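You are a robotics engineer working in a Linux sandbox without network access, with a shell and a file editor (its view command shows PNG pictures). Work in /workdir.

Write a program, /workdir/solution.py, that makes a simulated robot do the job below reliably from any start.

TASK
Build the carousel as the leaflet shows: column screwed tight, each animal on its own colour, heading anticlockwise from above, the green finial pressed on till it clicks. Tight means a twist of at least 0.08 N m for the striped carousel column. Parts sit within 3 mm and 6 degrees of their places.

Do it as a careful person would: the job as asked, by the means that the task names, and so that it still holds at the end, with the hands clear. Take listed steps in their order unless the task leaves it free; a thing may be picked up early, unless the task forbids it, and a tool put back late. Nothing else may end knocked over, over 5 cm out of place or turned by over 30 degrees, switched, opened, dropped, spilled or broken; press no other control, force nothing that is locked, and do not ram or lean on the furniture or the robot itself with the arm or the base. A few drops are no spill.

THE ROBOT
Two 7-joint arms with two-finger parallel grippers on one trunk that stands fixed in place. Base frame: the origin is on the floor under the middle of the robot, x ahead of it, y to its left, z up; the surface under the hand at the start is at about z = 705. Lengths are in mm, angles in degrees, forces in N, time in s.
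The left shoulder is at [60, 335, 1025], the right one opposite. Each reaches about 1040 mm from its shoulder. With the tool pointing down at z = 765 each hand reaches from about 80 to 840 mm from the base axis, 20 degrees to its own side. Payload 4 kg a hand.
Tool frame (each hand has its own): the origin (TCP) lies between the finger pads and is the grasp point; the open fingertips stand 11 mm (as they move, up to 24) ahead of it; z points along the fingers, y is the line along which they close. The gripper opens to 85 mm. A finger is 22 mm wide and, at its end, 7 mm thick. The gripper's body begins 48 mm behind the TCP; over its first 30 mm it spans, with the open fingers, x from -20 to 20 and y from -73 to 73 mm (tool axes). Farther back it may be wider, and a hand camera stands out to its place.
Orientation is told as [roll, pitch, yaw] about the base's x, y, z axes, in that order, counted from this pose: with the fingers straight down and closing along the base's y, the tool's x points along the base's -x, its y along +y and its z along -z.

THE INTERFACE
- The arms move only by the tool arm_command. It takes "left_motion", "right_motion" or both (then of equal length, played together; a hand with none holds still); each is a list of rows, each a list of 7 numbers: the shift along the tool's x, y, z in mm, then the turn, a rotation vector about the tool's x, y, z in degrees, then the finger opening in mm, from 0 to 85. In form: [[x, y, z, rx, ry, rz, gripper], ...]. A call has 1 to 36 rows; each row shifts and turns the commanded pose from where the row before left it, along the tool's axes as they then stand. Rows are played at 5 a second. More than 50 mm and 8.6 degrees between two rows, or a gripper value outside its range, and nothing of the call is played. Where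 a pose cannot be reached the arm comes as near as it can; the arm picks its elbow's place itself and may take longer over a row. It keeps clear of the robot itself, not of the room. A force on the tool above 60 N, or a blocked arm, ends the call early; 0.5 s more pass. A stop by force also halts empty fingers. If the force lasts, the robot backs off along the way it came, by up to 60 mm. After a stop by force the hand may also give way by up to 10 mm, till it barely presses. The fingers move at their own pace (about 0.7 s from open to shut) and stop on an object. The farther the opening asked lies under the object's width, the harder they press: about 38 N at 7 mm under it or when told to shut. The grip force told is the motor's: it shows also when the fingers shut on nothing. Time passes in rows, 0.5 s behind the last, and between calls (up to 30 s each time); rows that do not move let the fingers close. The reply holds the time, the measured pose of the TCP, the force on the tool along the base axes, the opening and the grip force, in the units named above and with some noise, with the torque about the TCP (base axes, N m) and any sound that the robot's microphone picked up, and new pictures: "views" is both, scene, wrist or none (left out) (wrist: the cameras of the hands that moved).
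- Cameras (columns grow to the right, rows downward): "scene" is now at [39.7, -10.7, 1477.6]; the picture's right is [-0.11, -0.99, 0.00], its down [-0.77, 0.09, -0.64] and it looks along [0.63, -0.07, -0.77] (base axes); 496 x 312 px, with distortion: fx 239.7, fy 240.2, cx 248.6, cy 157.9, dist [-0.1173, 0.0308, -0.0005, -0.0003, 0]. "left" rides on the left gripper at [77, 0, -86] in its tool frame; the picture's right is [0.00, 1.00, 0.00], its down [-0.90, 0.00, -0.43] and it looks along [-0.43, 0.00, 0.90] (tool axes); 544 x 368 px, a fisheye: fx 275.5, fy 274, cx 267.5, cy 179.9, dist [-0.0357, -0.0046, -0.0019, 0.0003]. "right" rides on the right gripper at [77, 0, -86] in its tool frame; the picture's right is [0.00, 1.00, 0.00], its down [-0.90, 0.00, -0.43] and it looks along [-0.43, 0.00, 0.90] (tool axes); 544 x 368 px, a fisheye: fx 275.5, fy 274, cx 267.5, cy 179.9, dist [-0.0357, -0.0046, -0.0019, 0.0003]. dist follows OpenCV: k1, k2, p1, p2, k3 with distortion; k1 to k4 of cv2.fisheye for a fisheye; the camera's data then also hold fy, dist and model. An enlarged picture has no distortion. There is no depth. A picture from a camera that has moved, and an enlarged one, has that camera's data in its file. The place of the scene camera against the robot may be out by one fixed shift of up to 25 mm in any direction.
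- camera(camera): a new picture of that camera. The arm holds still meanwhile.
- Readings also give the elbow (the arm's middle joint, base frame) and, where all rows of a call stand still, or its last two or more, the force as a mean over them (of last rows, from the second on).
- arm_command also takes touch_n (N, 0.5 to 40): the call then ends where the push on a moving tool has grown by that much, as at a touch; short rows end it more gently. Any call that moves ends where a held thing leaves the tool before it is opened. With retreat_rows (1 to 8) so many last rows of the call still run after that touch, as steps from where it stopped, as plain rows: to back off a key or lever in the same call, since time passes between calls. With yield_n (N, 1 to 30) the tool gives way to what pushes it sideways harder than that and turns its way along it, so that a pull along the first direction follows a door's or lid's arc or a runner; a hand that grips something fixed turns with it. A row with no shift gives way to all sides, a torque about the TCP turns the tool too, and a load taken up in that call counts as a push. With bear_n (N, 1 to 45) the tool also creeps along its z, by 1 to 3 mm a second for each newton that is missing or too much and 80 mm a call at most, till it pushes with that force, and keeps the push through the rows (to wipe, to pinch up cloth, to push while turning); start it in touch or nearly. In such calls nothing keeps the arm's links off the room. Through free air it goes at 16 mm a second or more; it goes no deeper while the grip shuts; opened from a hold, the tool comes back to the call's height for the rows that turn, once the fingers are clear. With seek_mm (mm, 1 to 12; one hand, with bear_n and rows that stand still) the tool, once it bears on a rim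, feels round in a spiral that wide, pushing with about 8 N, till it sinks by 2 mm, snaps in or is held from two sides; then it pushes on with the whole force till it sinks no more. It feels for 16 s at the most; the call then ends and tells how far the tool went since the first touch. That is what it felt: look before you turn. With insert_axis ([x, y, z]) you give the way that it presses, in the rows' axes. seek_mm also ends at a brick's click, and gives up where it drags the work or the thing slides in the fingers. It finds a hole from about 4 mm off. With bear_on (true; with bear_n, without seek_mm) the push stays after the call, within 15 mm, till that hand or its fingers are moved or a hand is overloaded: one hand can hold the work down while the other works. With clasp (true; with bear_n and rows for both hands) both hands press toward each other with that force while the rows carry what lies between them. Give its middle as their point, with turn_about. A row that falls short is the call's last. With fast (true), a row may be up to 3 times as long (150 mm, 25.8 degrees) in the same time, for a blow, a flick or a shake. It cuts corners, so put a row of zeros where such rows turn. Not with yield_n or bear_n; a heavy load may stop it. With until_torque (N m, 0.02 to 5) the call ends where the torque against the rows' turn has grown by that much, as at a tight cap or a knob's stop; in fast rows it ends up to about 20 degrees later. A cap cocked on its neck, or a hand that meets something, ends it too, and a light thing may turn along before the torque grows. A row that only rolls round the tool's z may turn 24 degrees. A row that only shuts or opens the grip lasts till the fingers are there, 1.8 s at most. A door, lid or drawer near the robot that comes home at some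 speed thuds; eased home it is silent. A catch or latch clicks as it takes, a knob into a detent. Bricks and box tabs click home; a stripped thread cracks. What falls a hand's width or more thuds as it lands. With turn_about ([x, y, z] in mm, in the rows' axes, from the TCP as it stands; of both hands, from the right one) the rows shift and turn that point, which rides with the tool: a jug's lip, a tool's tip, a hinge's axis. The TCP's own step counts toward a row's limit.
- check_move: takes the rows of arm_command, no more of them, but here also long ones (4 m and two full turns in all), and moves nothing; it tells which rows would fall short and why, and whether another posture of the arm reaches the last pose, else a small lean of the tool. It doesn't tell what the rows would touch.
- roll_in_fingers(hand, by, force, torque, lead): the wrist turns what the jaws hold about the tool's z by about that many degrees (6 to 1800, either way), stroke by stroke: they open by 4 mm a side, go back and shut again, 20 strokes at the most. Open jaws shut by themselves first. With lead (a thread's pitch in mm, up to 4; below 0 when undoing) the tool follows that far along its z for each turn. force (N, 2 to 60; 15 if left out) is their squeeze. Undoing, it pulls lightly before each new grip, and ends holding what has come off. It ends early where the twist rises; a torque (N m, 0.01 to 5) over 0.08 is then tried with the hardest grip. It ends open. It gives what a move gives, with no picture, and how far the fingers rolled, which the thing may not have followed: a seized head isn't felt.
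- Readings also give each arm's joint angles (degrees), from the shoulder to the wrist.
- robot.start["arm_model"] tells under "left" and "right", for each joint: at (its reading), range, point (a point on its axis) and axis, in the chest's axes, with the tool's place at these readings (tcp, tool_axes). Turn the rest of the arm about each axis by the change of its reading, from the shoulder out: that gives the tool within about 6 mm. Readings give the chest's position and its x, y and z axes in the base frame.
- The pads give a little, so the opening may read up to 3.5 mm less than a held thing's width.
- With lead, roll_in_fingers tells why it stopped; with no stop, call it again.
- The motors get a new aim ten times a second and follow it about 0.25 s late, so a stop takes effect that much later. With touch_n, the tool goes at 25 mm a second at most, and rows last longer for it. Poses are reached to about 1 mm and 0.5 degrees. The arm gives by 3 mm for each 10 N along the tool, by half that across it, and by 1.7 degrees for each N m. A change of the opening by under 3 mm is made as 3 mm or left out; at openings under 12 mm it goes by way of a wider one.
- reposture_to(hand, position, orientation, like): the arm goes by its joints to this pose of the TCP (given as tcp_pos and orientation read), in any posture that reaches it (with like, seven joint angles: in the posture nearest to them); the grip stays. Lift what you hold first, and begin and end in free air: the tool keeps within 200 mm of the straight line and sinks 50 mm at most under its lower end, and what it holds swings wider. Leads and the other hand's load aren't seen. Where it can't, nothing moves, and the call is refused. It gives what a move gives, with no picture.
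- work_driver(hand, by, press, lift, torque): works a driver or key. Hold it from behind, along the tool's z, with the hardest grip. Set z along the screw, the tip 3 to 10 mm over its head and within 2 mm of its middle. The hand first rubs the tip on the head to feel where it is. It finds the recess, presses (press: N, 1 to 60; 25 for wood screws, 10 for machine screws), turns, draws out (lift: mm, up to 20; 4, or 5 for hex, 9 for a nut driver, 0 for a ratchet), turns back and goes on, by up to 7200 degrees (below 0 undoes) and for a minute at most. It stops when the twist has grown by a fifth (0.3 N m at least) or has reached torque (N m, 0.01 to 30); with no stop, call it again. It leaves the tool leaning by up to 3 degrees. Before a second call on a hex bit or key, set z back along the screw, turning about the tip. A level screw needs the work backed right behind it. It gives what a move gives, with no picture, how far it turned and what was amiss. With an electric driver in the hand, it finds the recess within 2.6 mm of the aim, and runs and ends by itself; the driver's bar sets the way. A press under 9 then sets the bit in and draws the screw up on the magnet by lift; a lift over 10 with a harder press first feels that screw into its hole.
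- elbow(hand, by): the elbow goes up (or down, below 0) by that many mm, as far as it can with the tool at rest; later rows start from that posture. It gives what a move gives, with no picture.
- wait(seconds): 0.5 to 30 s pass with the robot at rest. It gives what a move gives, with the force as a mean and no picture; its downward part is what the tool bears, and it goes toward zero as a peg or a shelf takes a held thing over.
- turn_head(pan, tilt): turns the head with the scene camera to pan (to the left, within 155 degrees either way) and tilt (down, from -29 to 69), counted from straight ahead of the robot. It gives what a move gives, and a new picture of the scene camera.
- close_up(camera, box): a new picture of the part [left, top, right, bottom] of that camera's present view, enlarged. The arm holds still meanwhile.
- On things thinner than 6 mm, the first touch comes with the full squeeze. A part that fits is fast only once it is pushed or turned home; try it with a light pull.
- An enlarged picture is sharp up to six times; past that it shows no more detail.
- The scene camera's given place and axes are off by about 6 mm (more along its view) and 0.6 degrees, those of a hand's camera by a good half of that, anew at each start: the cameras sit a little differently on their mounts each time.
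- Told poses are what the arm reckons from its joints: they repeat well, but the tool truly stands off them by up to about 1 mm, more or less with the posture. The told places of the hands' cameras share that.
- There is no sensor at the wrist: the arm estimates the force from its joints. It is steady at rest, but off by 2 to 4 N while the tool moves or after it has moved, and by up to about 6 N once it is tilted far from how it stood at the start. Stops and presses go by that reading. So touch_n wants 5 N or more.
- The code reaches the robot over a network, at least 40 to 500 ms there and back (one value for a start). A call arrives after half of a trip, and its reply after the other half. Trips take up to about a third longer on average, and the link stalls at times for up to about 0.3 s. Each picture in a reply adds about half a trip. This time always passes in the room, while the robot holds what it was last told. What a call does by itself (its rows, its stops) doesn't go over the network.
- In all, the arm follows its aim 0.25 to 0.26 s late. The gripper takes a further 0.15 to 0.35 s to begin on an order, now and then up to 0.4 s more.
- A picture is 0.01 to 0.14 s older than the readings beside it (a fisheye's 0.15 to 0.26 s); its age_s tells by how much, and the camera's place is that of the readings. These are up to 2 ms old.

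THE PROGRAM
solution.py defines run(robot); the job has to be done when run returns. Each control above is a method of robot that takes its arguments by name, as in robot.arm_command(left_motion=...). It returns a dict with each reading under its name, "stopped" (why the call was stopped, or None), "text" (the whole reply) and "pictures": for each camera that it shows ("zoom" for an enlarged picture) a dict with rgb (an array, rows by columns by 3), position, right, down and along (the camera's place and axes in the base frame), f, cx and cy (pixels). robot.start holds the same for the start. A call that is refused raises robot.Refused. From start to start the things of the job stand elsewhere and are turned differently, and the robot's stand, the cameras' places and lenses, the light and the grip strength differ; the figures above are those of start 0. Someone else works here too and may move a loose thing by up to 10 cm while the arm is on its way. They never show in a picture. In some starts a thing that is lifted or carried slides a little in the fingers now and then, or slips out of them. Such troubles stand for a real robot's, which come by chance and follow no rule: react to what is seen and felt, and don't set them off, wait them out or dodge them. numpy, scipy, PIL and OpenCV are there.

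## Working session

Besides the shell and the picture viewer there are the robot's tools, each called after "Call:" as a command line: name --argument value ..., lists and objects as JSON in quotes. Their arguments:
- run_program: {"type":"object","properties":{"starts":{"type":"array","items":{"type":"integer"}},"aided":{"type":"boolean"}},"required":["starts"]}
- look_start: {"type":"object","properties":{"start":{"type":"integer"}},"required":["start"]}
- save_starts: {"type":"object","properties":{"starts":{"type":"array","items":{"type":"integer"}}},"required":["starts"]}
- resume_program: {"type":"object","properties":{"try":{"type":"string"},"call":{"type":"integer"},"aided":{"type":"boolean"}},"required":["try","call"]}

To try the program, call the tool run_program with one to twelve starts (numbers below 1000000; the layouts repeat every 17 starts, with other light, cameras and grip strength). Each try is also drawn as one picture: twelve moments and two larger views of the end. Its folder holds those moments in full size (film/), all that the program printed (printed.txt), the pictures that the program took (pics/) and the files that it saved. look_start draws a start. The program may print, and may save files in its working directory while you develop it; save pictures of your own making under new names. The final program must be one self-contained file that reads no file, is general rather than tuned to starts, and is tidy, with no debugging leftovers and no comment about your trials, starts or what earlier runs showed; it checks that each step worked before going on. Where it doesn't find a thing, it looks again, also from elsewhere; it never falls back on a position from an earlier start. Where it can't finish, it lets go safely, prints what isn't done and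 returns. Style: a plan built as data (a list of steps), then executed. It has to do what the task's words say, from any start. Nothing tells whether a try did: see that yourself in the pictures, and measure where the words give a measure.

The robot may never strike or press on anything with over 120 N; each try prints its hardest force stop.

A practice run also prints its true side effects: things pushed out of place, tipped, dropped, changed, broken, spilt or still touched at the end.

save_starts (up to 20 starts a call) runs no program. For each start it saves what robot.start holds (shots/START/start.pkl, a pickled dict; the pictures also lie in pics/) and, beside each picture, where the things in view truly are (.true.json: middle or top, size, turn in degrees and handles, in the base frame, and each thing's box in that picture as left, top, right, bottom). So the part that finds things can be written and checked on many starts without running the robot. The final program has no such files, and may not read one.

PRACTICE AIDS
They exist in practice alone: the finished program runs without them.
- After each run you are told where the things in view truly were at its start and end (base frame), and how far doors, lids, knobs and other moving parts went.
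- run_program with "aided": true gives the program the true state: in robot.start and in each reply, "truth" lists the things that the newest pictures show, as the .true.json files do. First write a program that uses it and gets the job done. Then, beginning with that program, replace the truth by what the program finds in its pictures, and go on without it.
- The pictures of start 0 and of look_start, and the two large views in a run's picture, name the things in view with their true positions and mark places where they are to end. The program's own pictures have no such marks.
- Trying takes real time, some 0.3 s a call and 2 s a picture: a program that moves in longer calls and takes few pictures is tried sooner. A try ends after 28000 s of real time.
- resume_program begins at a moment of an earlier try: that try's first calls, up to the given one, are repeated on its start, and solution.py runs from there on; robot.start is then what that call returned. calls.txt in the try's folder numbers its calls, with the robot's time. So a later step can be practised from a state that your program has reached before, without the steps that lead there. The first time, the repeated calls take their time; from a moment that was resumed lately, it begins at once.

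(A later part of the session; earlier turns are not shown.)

```bash
cd /workdir/runs && stepl(){ awk -v s="$2" '/^=== STEP/{on=($3==s)} on' $1/log.txt; }; for x in "101 3" "107 3" "106 3" "109 3" "109 5"; do set -- $x; echo "#### $x"; stepl 033_start$1 $2 | grep -v "^   #" | cut -c1-120 | head -24; done
```

```text
#### 101 3
=== STEP 3 the ring on the axle call 87 t 144 cpu 47
 MOVE ring left cost 42 width 40+13 y120 l0 y150 l0 turn 0 cpu 48
 FIT ring measured [64] (656.9,247.2,710.9) y0.4 t(-0.1,-0.0) 0.98 208  
 MOVE ring left cost 38 width 40+13 y120 l0 y150 l0 turn 0 cpu 49
 FIT ring hover [65] (656.5,247.1,710.9) y0.6 t(-0.1,-0.0) 0.95 202  
 FIT foot seated [66] (522.7,32.1,705.0) y0.0 t(0.0,-0.0) 1.0 207  
 FIT ring held [67] (516.8,40.4,886.9) y14.9 t(0.1,0.3) 0.9 138  
  in hand change (0.5,0.2,0.0) (0.1,-0.1,-0.0)
 FIT ring held [68] (523.3,32.2,799.7) y15.0 t(0.0,-0.0) 0.94 145  
  in hand change (-0.4,-0.1,0.1) (0.0,-0.1,0.0)
 LOWERED ring height 39.4 [-0.19 -0.19]
 LOWERED ring height 34.4 [0.41 0.15]
 FIT foot seated [69] (522.2,34.3,705.0) y0.0 t(0.0,-0.0) 1.0 207  
 FIT ring held [70] (514.7,41.3,887.8) y15.7 t(10.6,12.5) 0.78 139  
  in hand change (-1.4,1.8,0.8) (10.7,12.5,0.7)
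 FIT ring held [71] (524.2,34.0,800.2) y74.4 t(1.1,-0.3) 0.87 154  
  in hand change (0.5,-0.4,0.7) (1.1,-0.3,-0.8)
 LOWERED ring height 40.3 [0.19 0.49]
 LOWERED ring height 1.7 [-0.2   0.04]
 FIT foot seated [72] (523.9,34.7,705.0) y0.0 t(-0.0,-0.0) 1.0 161  
 FIT ring seated [73] (522.5,34.5,724.6) y-1.5 t(-0.5,0.6) 0.74 112  
#### 107 3
=== STEP 3 the ring on the axle call 54 t 113 cpu 26
 MOVE ring left cost 59 width 40+13 y122 l5 y150 l5 turn 0 cpu 28
 FIT ring measured [37] (722.5,110.4,710.9) y2.6 t(0.0,-0.0) 0.99 210  
 MOVE ring left cost 55 width 40+13 y123 l5 y150 l5 turn 0 cpu 30
 FIT ring hover [38] (722.7,110.4,710.8) y2.6 t(0.0,-0.0) 0.95 202  
 FIT foot seated [39] (638.7,-105.7,704.9) y0.0 t(-0.0,-0.0) 1.0 207  
 FIT ring held [40] (618.7,-84.8,874.4) y15.0 t(-0.2,-0.0) 0.84 136  
  in hand change (0.1,0.2,-0.4) (0.0,-0.0,0.0)
 FIT ring held [41] (638.3,-105.8,799.2) y15.1 t(-0.0,-0.1) 0.92 155  
  in hand change (-0.4,-0.2,-0.1) (-0.1,0.1,-0.0)
 LOWERED ring height 38.7 [ 0.47 -0.11]
 LOWERED ring height 30.6 [1.   0.45]
 FIT foot seated [42] (639.6,-105.0,704.9) y0.0 t(0.0,-0.0) 1.0 207  
 FIT ring held [43] (616.9,-84.4,874.7) y15.0 t(0.1,0.4) 0.8 133  
  in hand change (-0.2,-0.0,1.6) (-0.0,0.2,0.0)
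 FIT ring held [44] (640.8,-105.4,799.8) y15.0 t(0.4,-0.1) 0.85 132  
  in hand change (0.3,0.1,0.4) (0.2,-0.1,0.0)
 LOWERED ring height 39.6 [-0.19 -0.33]
 LOWERED ring height 0.2 [1.47 0.4 ]
 FIT foot seated [45] (641.6,-103.7,705.0) y-0.0 t(-0.0,-0.0) 1.0 166  
 FIT ring seated [46] (641.3,-104.2,724.9) y0.1 t(-0.0,0.1) 0.98 167  
#### 106 3
=== STEP 3 the ring on the axle call 55 t 107 cpu 28
 MOVE ring left cost 103 width 40+13 y134 l20 y150 l20 turn 0 cpu 30
 FIT ring measured [37] (805.2,37.2,711.3) y-0.3 t(-0.1,-0.1) 0.91 193  
 MOVE ring left cost 108 width 40+13 y135 l20 y150 l20 turn 0 cpu 33
 FIT ring hover [38] (804.7,37.6,711.3) y-0.3 t(-0.0,-0.1) 0.79 148  
Trouble with the ring on the axle: the ring can not be brought to its place in this grip
Trouble with the ring on the axle: the ring can not be brought to its place in this grip
 FIT ring held [39] (806.1,37.5,740.5) y-0.3 t(-0.2,0.2) 0.76 116  
  in hand change (0.3,-0.3,-0.4) (-0.2,0.2,-0.0)
 MOVE ring left cost 110 width 40+13 y135 l20 y150 l20 turn 0 cpu 35
 FIT ring measured [40] (804.3,37.2,711.0) y-0.3 t(0.1,0.1) 0.93 175  
 MOVE ring left cost 106 width 40+13 y135 l20 y150 l20 turn 0 cpu 38
 FIT ring hover [41] (804.1,37.2,711.1) y-0.3 t(0.1,0.1) 0.77 145  
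 FIT foot seated [42] (730.5,-153.8,705.1) y-0.0 t(-0.0,0.0) 1.0 195  
 FIT ring held [43] (684.5,-104.5,863.5) y0.4 t(-0.1,0.1) 0.75 116  
  in hand change (-0.3,1.0,-0.6) (-0.1,0.2,-0.1)
 FIT ring held [44] (729.5,-154.2,797.8) y-0.1 t(-0.2,-0.0) 0.88 134  
  in hand change (-0.5,-0.0,-1.0) (0.0,0.0,0.0)
 FIT ring held [45] (730.5,-153.4,799.2) y14.8 t(-0.2,-0.0) 0.9 137  
  in hand change (-0.1,-0.1,0.1) (-0.1,0.1,0.0)
 LOWERED ring height 2.3 [ 0.19 -0.46]
 FIT foot seated [46] (729.6,-153.4,704.7) y0.1 t(-0.0,-0.0) 1.0 155  
 FIT ring seated [47] (729.5,-153.2,724.4) y-0.0 t(-0.4,1.2) 0.91 150  
#### 109 3
=== STEP 3 the ring on the axle call 55 t 113 cpu 27
 MOVE ring left cost 85 width 40+13 y130 l15 y150 l15 turn 0 cpu 28
 FIT ring measured [37] (806.7,91.9,711.0) y0.0 t(-0.0,-0.1) 0.88 165  
 MOVE ring left cost 84 width 40+13 y135 l15 y150 l15 turn 0 cpu 31
 FIT ring hover [38] (806.6,91.7,711.0) y0.0 t(-0.0,-0.1) 0.82 174  
 FIT foot seated [39] (707.0,-78.8,705.0) y0.0 t(-0.0,0.0) 1.0 207  
 FIT ring held [40] (660.1,-50.3,870.6) y15.1 t(-0.5,0.1) 0.85 152  
  in hand change (0.2,0.0,-0.4) (-0.3,0.1,0.0)
 FIT ring held [41] (706.7,-79.1,798.8) y15.1 t(-0.1,0.2) 0.86 152  
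  in hand change (-0.5,-0.2,0.2) (-0.2,0.2,0.0)
 LOWERED ring height 36.5 [ 0.29 -0.04]
 LOWERED ring height -1.0 [ 0.49 -0.65]
 FIT foot seated [42] (707.3,-78.6,704.9) y0.0 t(-0.0,-0.0) 1.0 161  
 FIT ring seated [43] (705.0,-77.2,720.7) y1.7 t(0.1,-0.7) 0.7 113  
 FIT foot seated [44] (707.1,-78.9,705.0) y0.0 t(0.0,-0.0) 1.0 173  
 FIT ring seated [45] (706.3,-78.7,723.4) y0.0 t(0.1,1.2) 0.9 142  
#### 109 5
=== STEP 5 the column on the stud call 94 t 197 cpu 40
 MOVE column left cost 34 width 26+13 y166 l10 y150 l10 turn 0 cpu 40
 FIT column measured [53] (727.6,98.1,710.7) y0.2 t(0.0,-0.2) 0.79 217  
 MOVE column left cost 34 width 26+13 y165 l10 y150 l10 turn 0 cpu 41
 FIT column hover [54] (727.1,97.7,710.7) y0.2 t(0.0,-0.1) 0.85 173  
 FIT platform seated [55] (706.9,-79.2,737.0) y-45.1 t(-0.0,0.0) 0.94 545  
 FIT column held [56] (670.3,-57.3,850.1) y-14.7 t(-0.4,0.2) 0.67 136  
  in hand change (-0.2,-0.2,-1.3) (-0.4,0.2,0.0)
 FIT column held [57] (707.0,-79.7,798.5) y-15.2 t(-0.0,-0.3) 0.66 135  
  in hand change (-0.3,-0.0,-0.1) (-0.0,-0.0,0.0)
Trouble with the column on the stud: the column can not be brought to its place in this grip
Trouble with the column on the stud: the column can not be brought to its place in this grip
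 FIT column held [58] (727.3,97.9,740.2) y0.1 t(-0.1,0.1) 0.68 140  
  in hand change (0.4,0.4,0.5) (-0.0,-0.0,-0.0)
 MOVE column left cost 33 width 26+13 y165 l10 y150 l10 turn 0 cpu 43
 FIT column measured [59] (727.8,97.8,710.7) y-0.3 t(0.0,-0.1) 0.79 217  
 MOVE column left cost 33 width 26+13 y165 l10 y150 l10 turn 0 cpu 44
 FIT column hover [60] (727.3,97.6,710.7) y-0.2 t(0.0,-0.1) 0.86 175  
 FIT platform seated [61] (706.5,-79.2,736.9) y-45.1 t(-0.0,0.0) 0.95 545  
 FIT column held [62] (669.7,-56.8,848.9) y-15.1 t(-0.1,0.1) 0.64 131  
  in hand change (-0.3,0.0,-0.9) (-0.1,0.0,-0.0)
 FIT column held [63] (706.9,-79.2,798.7) y-15.1 t(-0.1,0.1) 0.64 132  
  in hand change (0.1,0.3,-0.9) (-0.0,-0.0,-0.0)
 LOWERED column height -1.3 [0.57 0.01]
```

```bash
cd /workdir/runs && stepl(){ awk -v s="$2" '/^=== STEP/{on=($3==s)} on' $1/log.txt; }; for x in "107 8" "102 14" "111 14" "110 11"; do set -- $x; echo "#### $x"; stepl 033_start$1 $2 | grep -v "^   #\|seated" | cut -c1-100 | grep -A1 "held\|LOWERED\|Trouble" | grep -v "^--" | paste -sd' ' | sed 's/ FIT/\nFIT/g; s/ LOWERED/\nLOWERED/g' | head -16; done
```

```text
#### 107 8

FIT yellow pole held [78] (594.7,-3.5,810.7) y14.6 t(-0.1,0.3) 1.0 116     in hand change (0.3,-0.9,-0.2) (0.0,-0.0,0.0) 
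FIT yellow pole held [79] (680.8,-79.3,774.6) y15.4 t(-2.5,10.1) 0.92 91     in hand change (-9.4,-2.4,1.8) (-2.5,10.3,0.2) 
FIT yellow pole held [80] (699.8,-74.8,773.5) y14.7 t(2.3,-10.3) 0.53 61     in hand change (9.5,2.3,0.1) (2.4,-10.3,-0.1) 
LOWERED yellow pole height 9.2 [1.03 0.58] 
FIT yellow pole held [82] (635.8,8.2,796.5) y14.8 t(2.5,-10.2) 1.0 114     in hand change (9.1,2.8,0.7) (2.7,-10.1,-0.0) 
FIT yellow pole held [83] (690.6,-78.2,771.8) y15.0 t(-0.7,-0.4) 0.75 88     in hand change (0.6,-0.5,-1.5) (-0.7,-0.4,-0.1) 
LOWERED yellow pole height -1.6 [ 0.38 -0.29]
#### 102 14

FIT rabbit held [154] (578.8,-306.4,742.1) y30.1 t(0.1,0.1) 0.96 74     in hand change (0.2,0.1,0.9) (-0.3,-0.0,0.3) 
FIT rabbit held [157] (577.4,-306.4,741.2) y29.9 t(-0.6,-0.4) 0.97 72     in hand change (0.2,0.3,0.2) (-0.5,-0.2,0.2) 
FIT rabbit held [162] (596.1,-5.4,861.4) y-102.7 t(0.9,0.4) 0.87 164     in hand change (-0.3,1.0,-0.2) (1.0,0.2,1.3) 
LOWERED rabbit height 80.9 [-1.05  1.99] 
LOWERED rabbit height 68.9 [-0.39  1.88] 
FIT rabbit held [165] (601.9,5.8,877.0) y-92.0 t(12.4,-29.0) 0.94 167     in hand change (5.0,9.3,14.3) (9.4,-30.0,11.9) Trouble with the rabbit on its colour: the rabbit can not be brought to its place in this grip Trouble with the rabbit on its colour: the rabbit can not be brought to its place in this grip 
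FIT rabbit held [166] (656.9,187.7,741.1) y89.7 t(0.9,0.6) 0.96 160     in hand change (-1.2,0.8,0.4) (0.8,0.4,-0.4) 
FIT rabbit held [169] (660.6,186.3,741.7) y179.9 t(-0.9,-0.2) 0.9 114     in hand change (0.3,-0.1,1.3) (-0.7,-0.0,0.1) 
FIT rabbit held [179] (549.1,127.1,852.2) y-135.0 t(-0.0,0.2) 0.97 144     in hand change (0.2,-0.3,-0.1) (0.0,-0.0,0.0) 
FIT rabbit held [180] (611.2,18.4,863.0) y-134.6 t(-0.0,-0.1) 0.93 137     in hand change (-0.0,-0.1,0.1) (0.0,-0.0,0.0) 
LOWERED rabbit height -1.7 [ 0.7  -0.17]
#### 111 14

FIT rabbit held [138] (572.2,48.7,863.4) y-92.2 t(17.3,14.8) 0.97 150     in hand change (-0.1,-0.3,0.3) (0.1,0.1,-0.1) 
FIT rabbit held [139] (583.4,-50.6,861.8) y-91.1 t(0.0,-0.2) 0.96 147     in hand change (-0.3,0.2,-0.3) (-0.1,-0.1,0.1) 
LOWERED rabbit height 86.2 [1.9  4.91] 
FIT rabbit held [142] (578.6,51.4,869.5) y-92.9 t(21.6,5.2) 0.92 138     in hand change (4.5,0.9,4.4) (3.8,-8.6,-2.3) 
FIT rabbit held [143] (586.4,-52.7,862.3) y-90.3 t(-0.4,-0.1) 0.88 131     in hand change (-0.0,0.1,-0.4) (-0.2,-0.1,0.2) 
LOWERED rabbit height -0.2 [-1.46 -0.23]
#### 110 11

FIT dog held [106] (589.7,-15.5,883.8) y-31.7 t(-28.7,17.8) 0.79 108     in hand change (-2.4,-2.7,-1.2) (-2.8,1.9,-1.8) 
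FIT dog held [107] (589.2,-19.4,863.5) y-24.3 t(3.1,-1.6) 0.65 92     in hand change (1.1,2.3,1.5) (2.8,-1.7,0.9) 
LOWERED dog height -1.6 [ 0.48 -0.83]
```

```bash
cd /workdir/dev && python3 - <<'EOF'
import cv2,numpy as np,glob
L=[('111',184),('111',185),('111',186),('101',70),('107',79),('107',80),('102',165),('111',142)]
ims=[]
for r,n in L:
    im=cv2.resize(cv2.imread(glob.glob(f'/workdir/runs/033_start{r}/f{n:03d}_*.jpg')[0]),(340,340)); cv2.putText(im,f'{r}/{n}',(4,18),0,.6,(255,255,255),2); ims.append(im)
cv2.imwrite('/workdir/tmp/m.jpg',np.vstack([np.hstack(ims[:4]),np.hstack(ims[4:])]))
EOF
cd ../runs; stepl(){ awk -v s="$2" '/^=== STEP/{on=($3==s)} on' $1/log.txt; }; stepl 033_start102 14 | grep -B8 -A3 "height 80.9" | cut -c1-150;  stepl 033_start111 14 | grep -B9 -A1 "height 86.2" | cut -c1-150
```

```text
   #476 t990 r 3 (577.2,-317.1,782.4) y123 l30 F(-0,-1,-1) M0.12 o58.5 q50,-20
   #477 t999 r 37 (589.8,1.3,897.1) y-10 l30 F(1,3,-0) M-0.25 o58.5 q80,102
   #478 t1000 r 37 (589.8,1.3,897.1) y-10 l30 F(1,3,-0) M-0.25 o58.5 q80,102
 FIT platform seated [160] (647.7,-17.4,737.3) y-104.1 t(0.0,0.0) 0.88 315  
 FIT pink pole seated [161] (596.3,-4.6,740.0) y-104.1 t(-0.8,-2.0) 0.93 229  
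 FIT rabbit held [162] (596.1,-5.4,861.4) y-102.7 t(0.9,0.4) 0.87 164  
  in hand change (-0.3,1.0,-0.2) (1.0,0.2,1.3)
   #482 t1005 r 13 (588.5,4.7,867.5) y-12 l31 F(0,2,2) M0.08 o58.5 q79,98 touch_n=7 stopped in row 5 (right hand): the force on the tool changed by as
 LOWERED rabbit height 80.9 [-1.05  1.99]
   #483 t1009 r 17 (589.6,4.9,855.5) y-11 l31 F(-1,2,4) M-0.06 o55.5 q79,99 touch_n=14 stopped in row 11 (right hand): the force on the tool changed b
 LOWERED rabbit height 68.9 [-0.39  1.88]
   #484 t1010 r 2 (589.3,3.0,896.5) y-11 l31 F(-1,1,0) M0.04 o55.5 q82,102
   #402 t677 r 19 (570.8,43.7,899.8) y-180 l15 F(1,-1,0) M0.01 o58.4 q54,-32
 FIT platform seated [136] (635.7,-56.3,737.4) y-90.9 t(0.0,-0.0) 0.94 294  
 FIT pink pole seated [137] (582.6,-55.4,740.0) y-90.9 t(-2.6,0.7) 0.87 213  
 FIT rabbit held [138] (572.2,48.7,863.4) y-92.2 t(17.3,14.8) 0.97 150  
  in hand change (-0.1,-0.3,0.3) (0.1,0.1,-0.1)
   #406 t682 r 9 (572.8,-45.2,896.7) y-176 l34 F(1,-1,1) M-0.01 o58.4 q40,-43
 FIT rabbit held [139] (583.4,-50.6,861.8) y-91.1 t(0.0,-0.2) 0.96 147  
  in hand change (-0.3,0.2,-0.3) (-0.1,-0.1,0.1)
   #408 t684 r 13 (574.1,-45.1,872.2) y-176 l34 F(-0,-2,1) M0.26 o58.0 q37,-44 touch_n=7 stopped in row 4 (right hand): the force on the tool changed 
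 LOWERED rabbit height 86.2 [1.9  4.91]
   #409 t685 r 1 (573.7,-45.9,897.0) y-176 l34 F(0,-2,0) M0.05 o58.0 q41,-43
```

View /workdir/tmp/m.jpg

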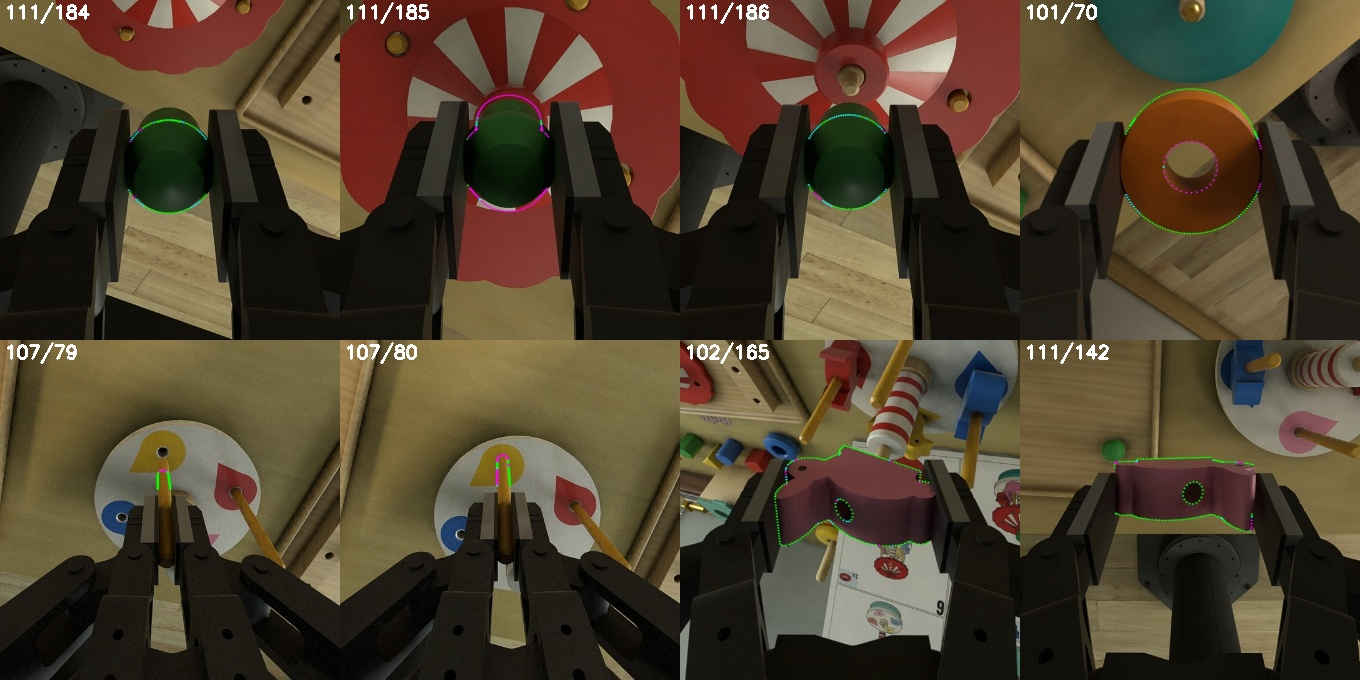

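```bash
cd /workdir/dev; ls; wc -l [a-g]_*.py; grep -n "def " d_hand.py d_parts.py e_arm.py f_world.py g_job.py
```

```text
a_geometry.py
b_shapes.py
base0.py
base1.py
base2.py
build.py
c_vision.py
cal0.py
cal1.py
cal2.py
d1.py
d_hand.py
d_parts.py
debug.py
drop.py
e1.py
e2.py
e3.py
e4.py
e5.py
e6.py
e_arm.py
ed.py
f_world.py
g_job.py
geo.py
lg.py
m.png
mkx.py
mont.py
ok.py
old
plan_lying.py
plan_test.py
prof0.py
resume.py
st.py
t1.py
t10.py
t11.py
t12.py
t13.py
t14.py
t15.py
t16.py
t17.py
t18.py
t19.py
t2.py
t20.py
t21.py
t22.py
t23.py
t24.py
t25.py
t26.py
t27.py
t28.py
t3.py
t4.py
t5.py
t6.py
t7.py
t8.py
t9.py
truth.py
vt.py
x0.py
x1.py
x2.py
x3.py
x3s.py
x4.py
x5.py
x6.py
   98 a_geometry.py
  217 b_shapes.py
  193 c_vision.py
   53 d_hand.py
   92 d_parts.py
  156 e_arm.py
  258 f_world.py
  627 g_job.py
 1694 total
d_hand.py:3:def fingertip(opening):
d_hand.py:8:def bar(start, end, *half):
d_hand.py:21:    def __init__(self, opening):
d_hand.py:39:    def local(self, points):
d_hand.py:42:    def distance(self, points):
d_hand.py:46:    def hides(self, points, eye, margin=1.2):
d_parts.py:14:def round_pinches(low, high, width, cost=0):
d_parts.py:18:def animal_pinches(tail, nose, head):
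d_parts.py:24:def grasps_of(pinch, most):
d_parts.py:50:    def __init__(self, shape, pinches, seat, entry, proud=0, home=20, overrun=8, period=0, turns=range(0, 360, 15),
d_parts.py:63:    def rest(self, yaw, turn=(0, 0, 0)):
e_arm.py:7:def camera_pose(picture):
e_arm.py:12:def tool_yaw(poses):
e_arm.py:18:def clear_way(tool):
e_arm.py:27:    def __init__(self, robot, side):
e_arm.py:41:    def mount(self):
e_arm.py:44:    def read(self, reply):
e_arm.py:45:        def reading(name):
e_arm.py:53:    def wrist(self, poses):
e_arm.py:56:    def roll(self, poses):
e_arm.py:60:    def strain(self, poses):
e_arm.py:74:    def aimed(self, point, axes, distance, above=0, aside=0):
e_arm.py:78:    def drawn_in(self, pose):
e_arm.py:84:    def path(self, end, start=None, step=45.0):
e_arm.py:97:    def play(self, rows, **options):
e_arm.py:110:    def follow(self, poses, **options):
e_arm.py:114:    def move(self, pose, step=45.0, **options):
e_arm.py:117:    def shift(self, shift, step=25.0, **options):
e_arm.py:120:    def overturned(self):
e_arm.py:124:    def unwind(self):
e_arm.py:132:    def grip(self, gap):
e_arm.py:136:    def view(self):
e_arm.py:139:    def shot(self, centre=None, radius=None):
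f_world.py:13:    def __init__(self, arms):
f_world.py:20:    def missing(self):
f_world.py:23:    def set_hub(self, name, pose):
f_world.py:28:    def pose(self, name, hub=None):
f_world.py:31:    def seat(self, name, hub=None):
f_world.py:34:    def depth(self):
f_world.py:39:    def rack(self):
f_world.py:42:    def bodies(self, skip=None, hub=None):
f_world.py:49:    def holes(self):
f_world.py:52:    def ground(self, point, name):
f_world.py:59:    def landing(self, name, shot, point, height):
f_world.py:67:    def rested(self, name, pose):
f_world.py:77:    def taken(self, name, pose):
f_world.py:85:    def headroom(tool, opening, points):
f_world.py:89:    def gaps(self, tool, opening, bodies, load=np.zeros((0, 3))):
f_world.py:105:    def crowding(self, tool, width, gap, name, pose, hub=None):
f_world.py:116:    def deepest(self, name, pose, grasp):
f_world.py:118:        def crowding(bite, gap):
f_world.py:130:    def strain(arm, tools, rise):
f_world.py:134:    def transfer(self, name, pose, targets, accept=None):
f_world.py:157:    def delivery(self, arm, targets, drop):
f_world.py:169:    def seats(self, name, turning=False):
f_world.py:175:    def clearings(self, name, like=np.eye(4)):
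f_world.py:192:    def load(self, arm):
f_world.py:195:    def route(self, arm, goal):
f_world.py:199:        def room(pose):
f_world.py:210:    def viewpoint(self, arm, name, pose, near, unlike=()):
f_world.py:241:    def blockers(self, name):
f_world.py:244:    def touch_plan(self, tips, hubs, width, skip, closing=None):
g_job.py:3:def good(found):
g_job.py:7:def best_of(fits):
g_job.py:11:def best_way_round(part, refine, poses):
g_job.py:17:def fit_held(shape, shot, pose, tool):
g_job.py:35:    def __init__(self, robot):
g_job.py:39:    def nearest(self, pose):
g_job.py:42:    def travel(self, arm, goal):
g_job.py:55:    def park(self, arm):
g_job.py:59:    def go(self, arm, goal):
g_job.py:66:    def overlook(self, arm, station):
g_job.py:71:    def picture(self, arm, name, pose, margin=10):
g_job.py:80:    def refine(self, name, shots, guess):
g_job.py:87:    def guesses(self, name, shot, point, reach, step):
g_job.py:93:    def recognise(self, name, shots, pose, reach):
g_job.py:102:    def spot(self, arm, name, shot):
g_job.py:122:    def scan(self, arm, names, near=None, thorough=False):
g_job.py:134:    def find(self, names, arms):
g_job.py:143:    def find_again(self):
g_job.py:152:    def find_tray(self, arm):
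g_job.py:165:    def calibrate(self, arm, name):
g_job.py:184:    def measure(self, arm, name, near):
g_job.py:200:    def seated(self, arm, name, reach=3, rise=0.2):
g_job.py:214:    def sight(self, arm, near=None, name=None, spoilt=()):
g_job.py:230:    def lean(self, arm, name, near):
g_job.py:240:    def gauge(self, arm):
g_job.py:257:def lying_pole(name, pose):
g_job.py:264:    def set_up(self, side):
g_job.py:277:    def begin(self, name):
g_job.py:285:    def take(self, name, move):
g_job.py:317:    def lower(self, arm, place, way, force=7):
g_job.py:325:    def release(self, arm):
g_job.py:334:    def set_down(self, arm, place):
g_job.py:344:    def insert(self, arm):
g_job.py:348:        def delivery():
g_job.py:387:    def check(self, arm, name):
g_job.py:404:    def choose(self, name):
g_job.py:408:        def onward(pose):
g_job.py:411:        def righted(pose, then=None):
g_job.py:414:        def moved(pose):
g_job.py:426:    def put(self, name):
g_job.py:457:    def steer(self, poles, turn):
g_job.py:461:        def plan(name, closing=None):
g_job.py:488:    def straighten(self, name):
g_job.py:496:    def screw(self, name):
g_job.py:500:        def tool(arm, height):
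g_job.py:504:        def stroke():
g_job.py:540:    def press(self, name):
g_job.py:544:        def plan():
g_job.py:564:    def clicked(self):
g_job.py:567:    def clear(self, _=None):
g_job.py:572:    def recover(self):
g_job.py:604:def attempt(builder, skill, subject, title):
g_job.py:618:def run(robot):
```

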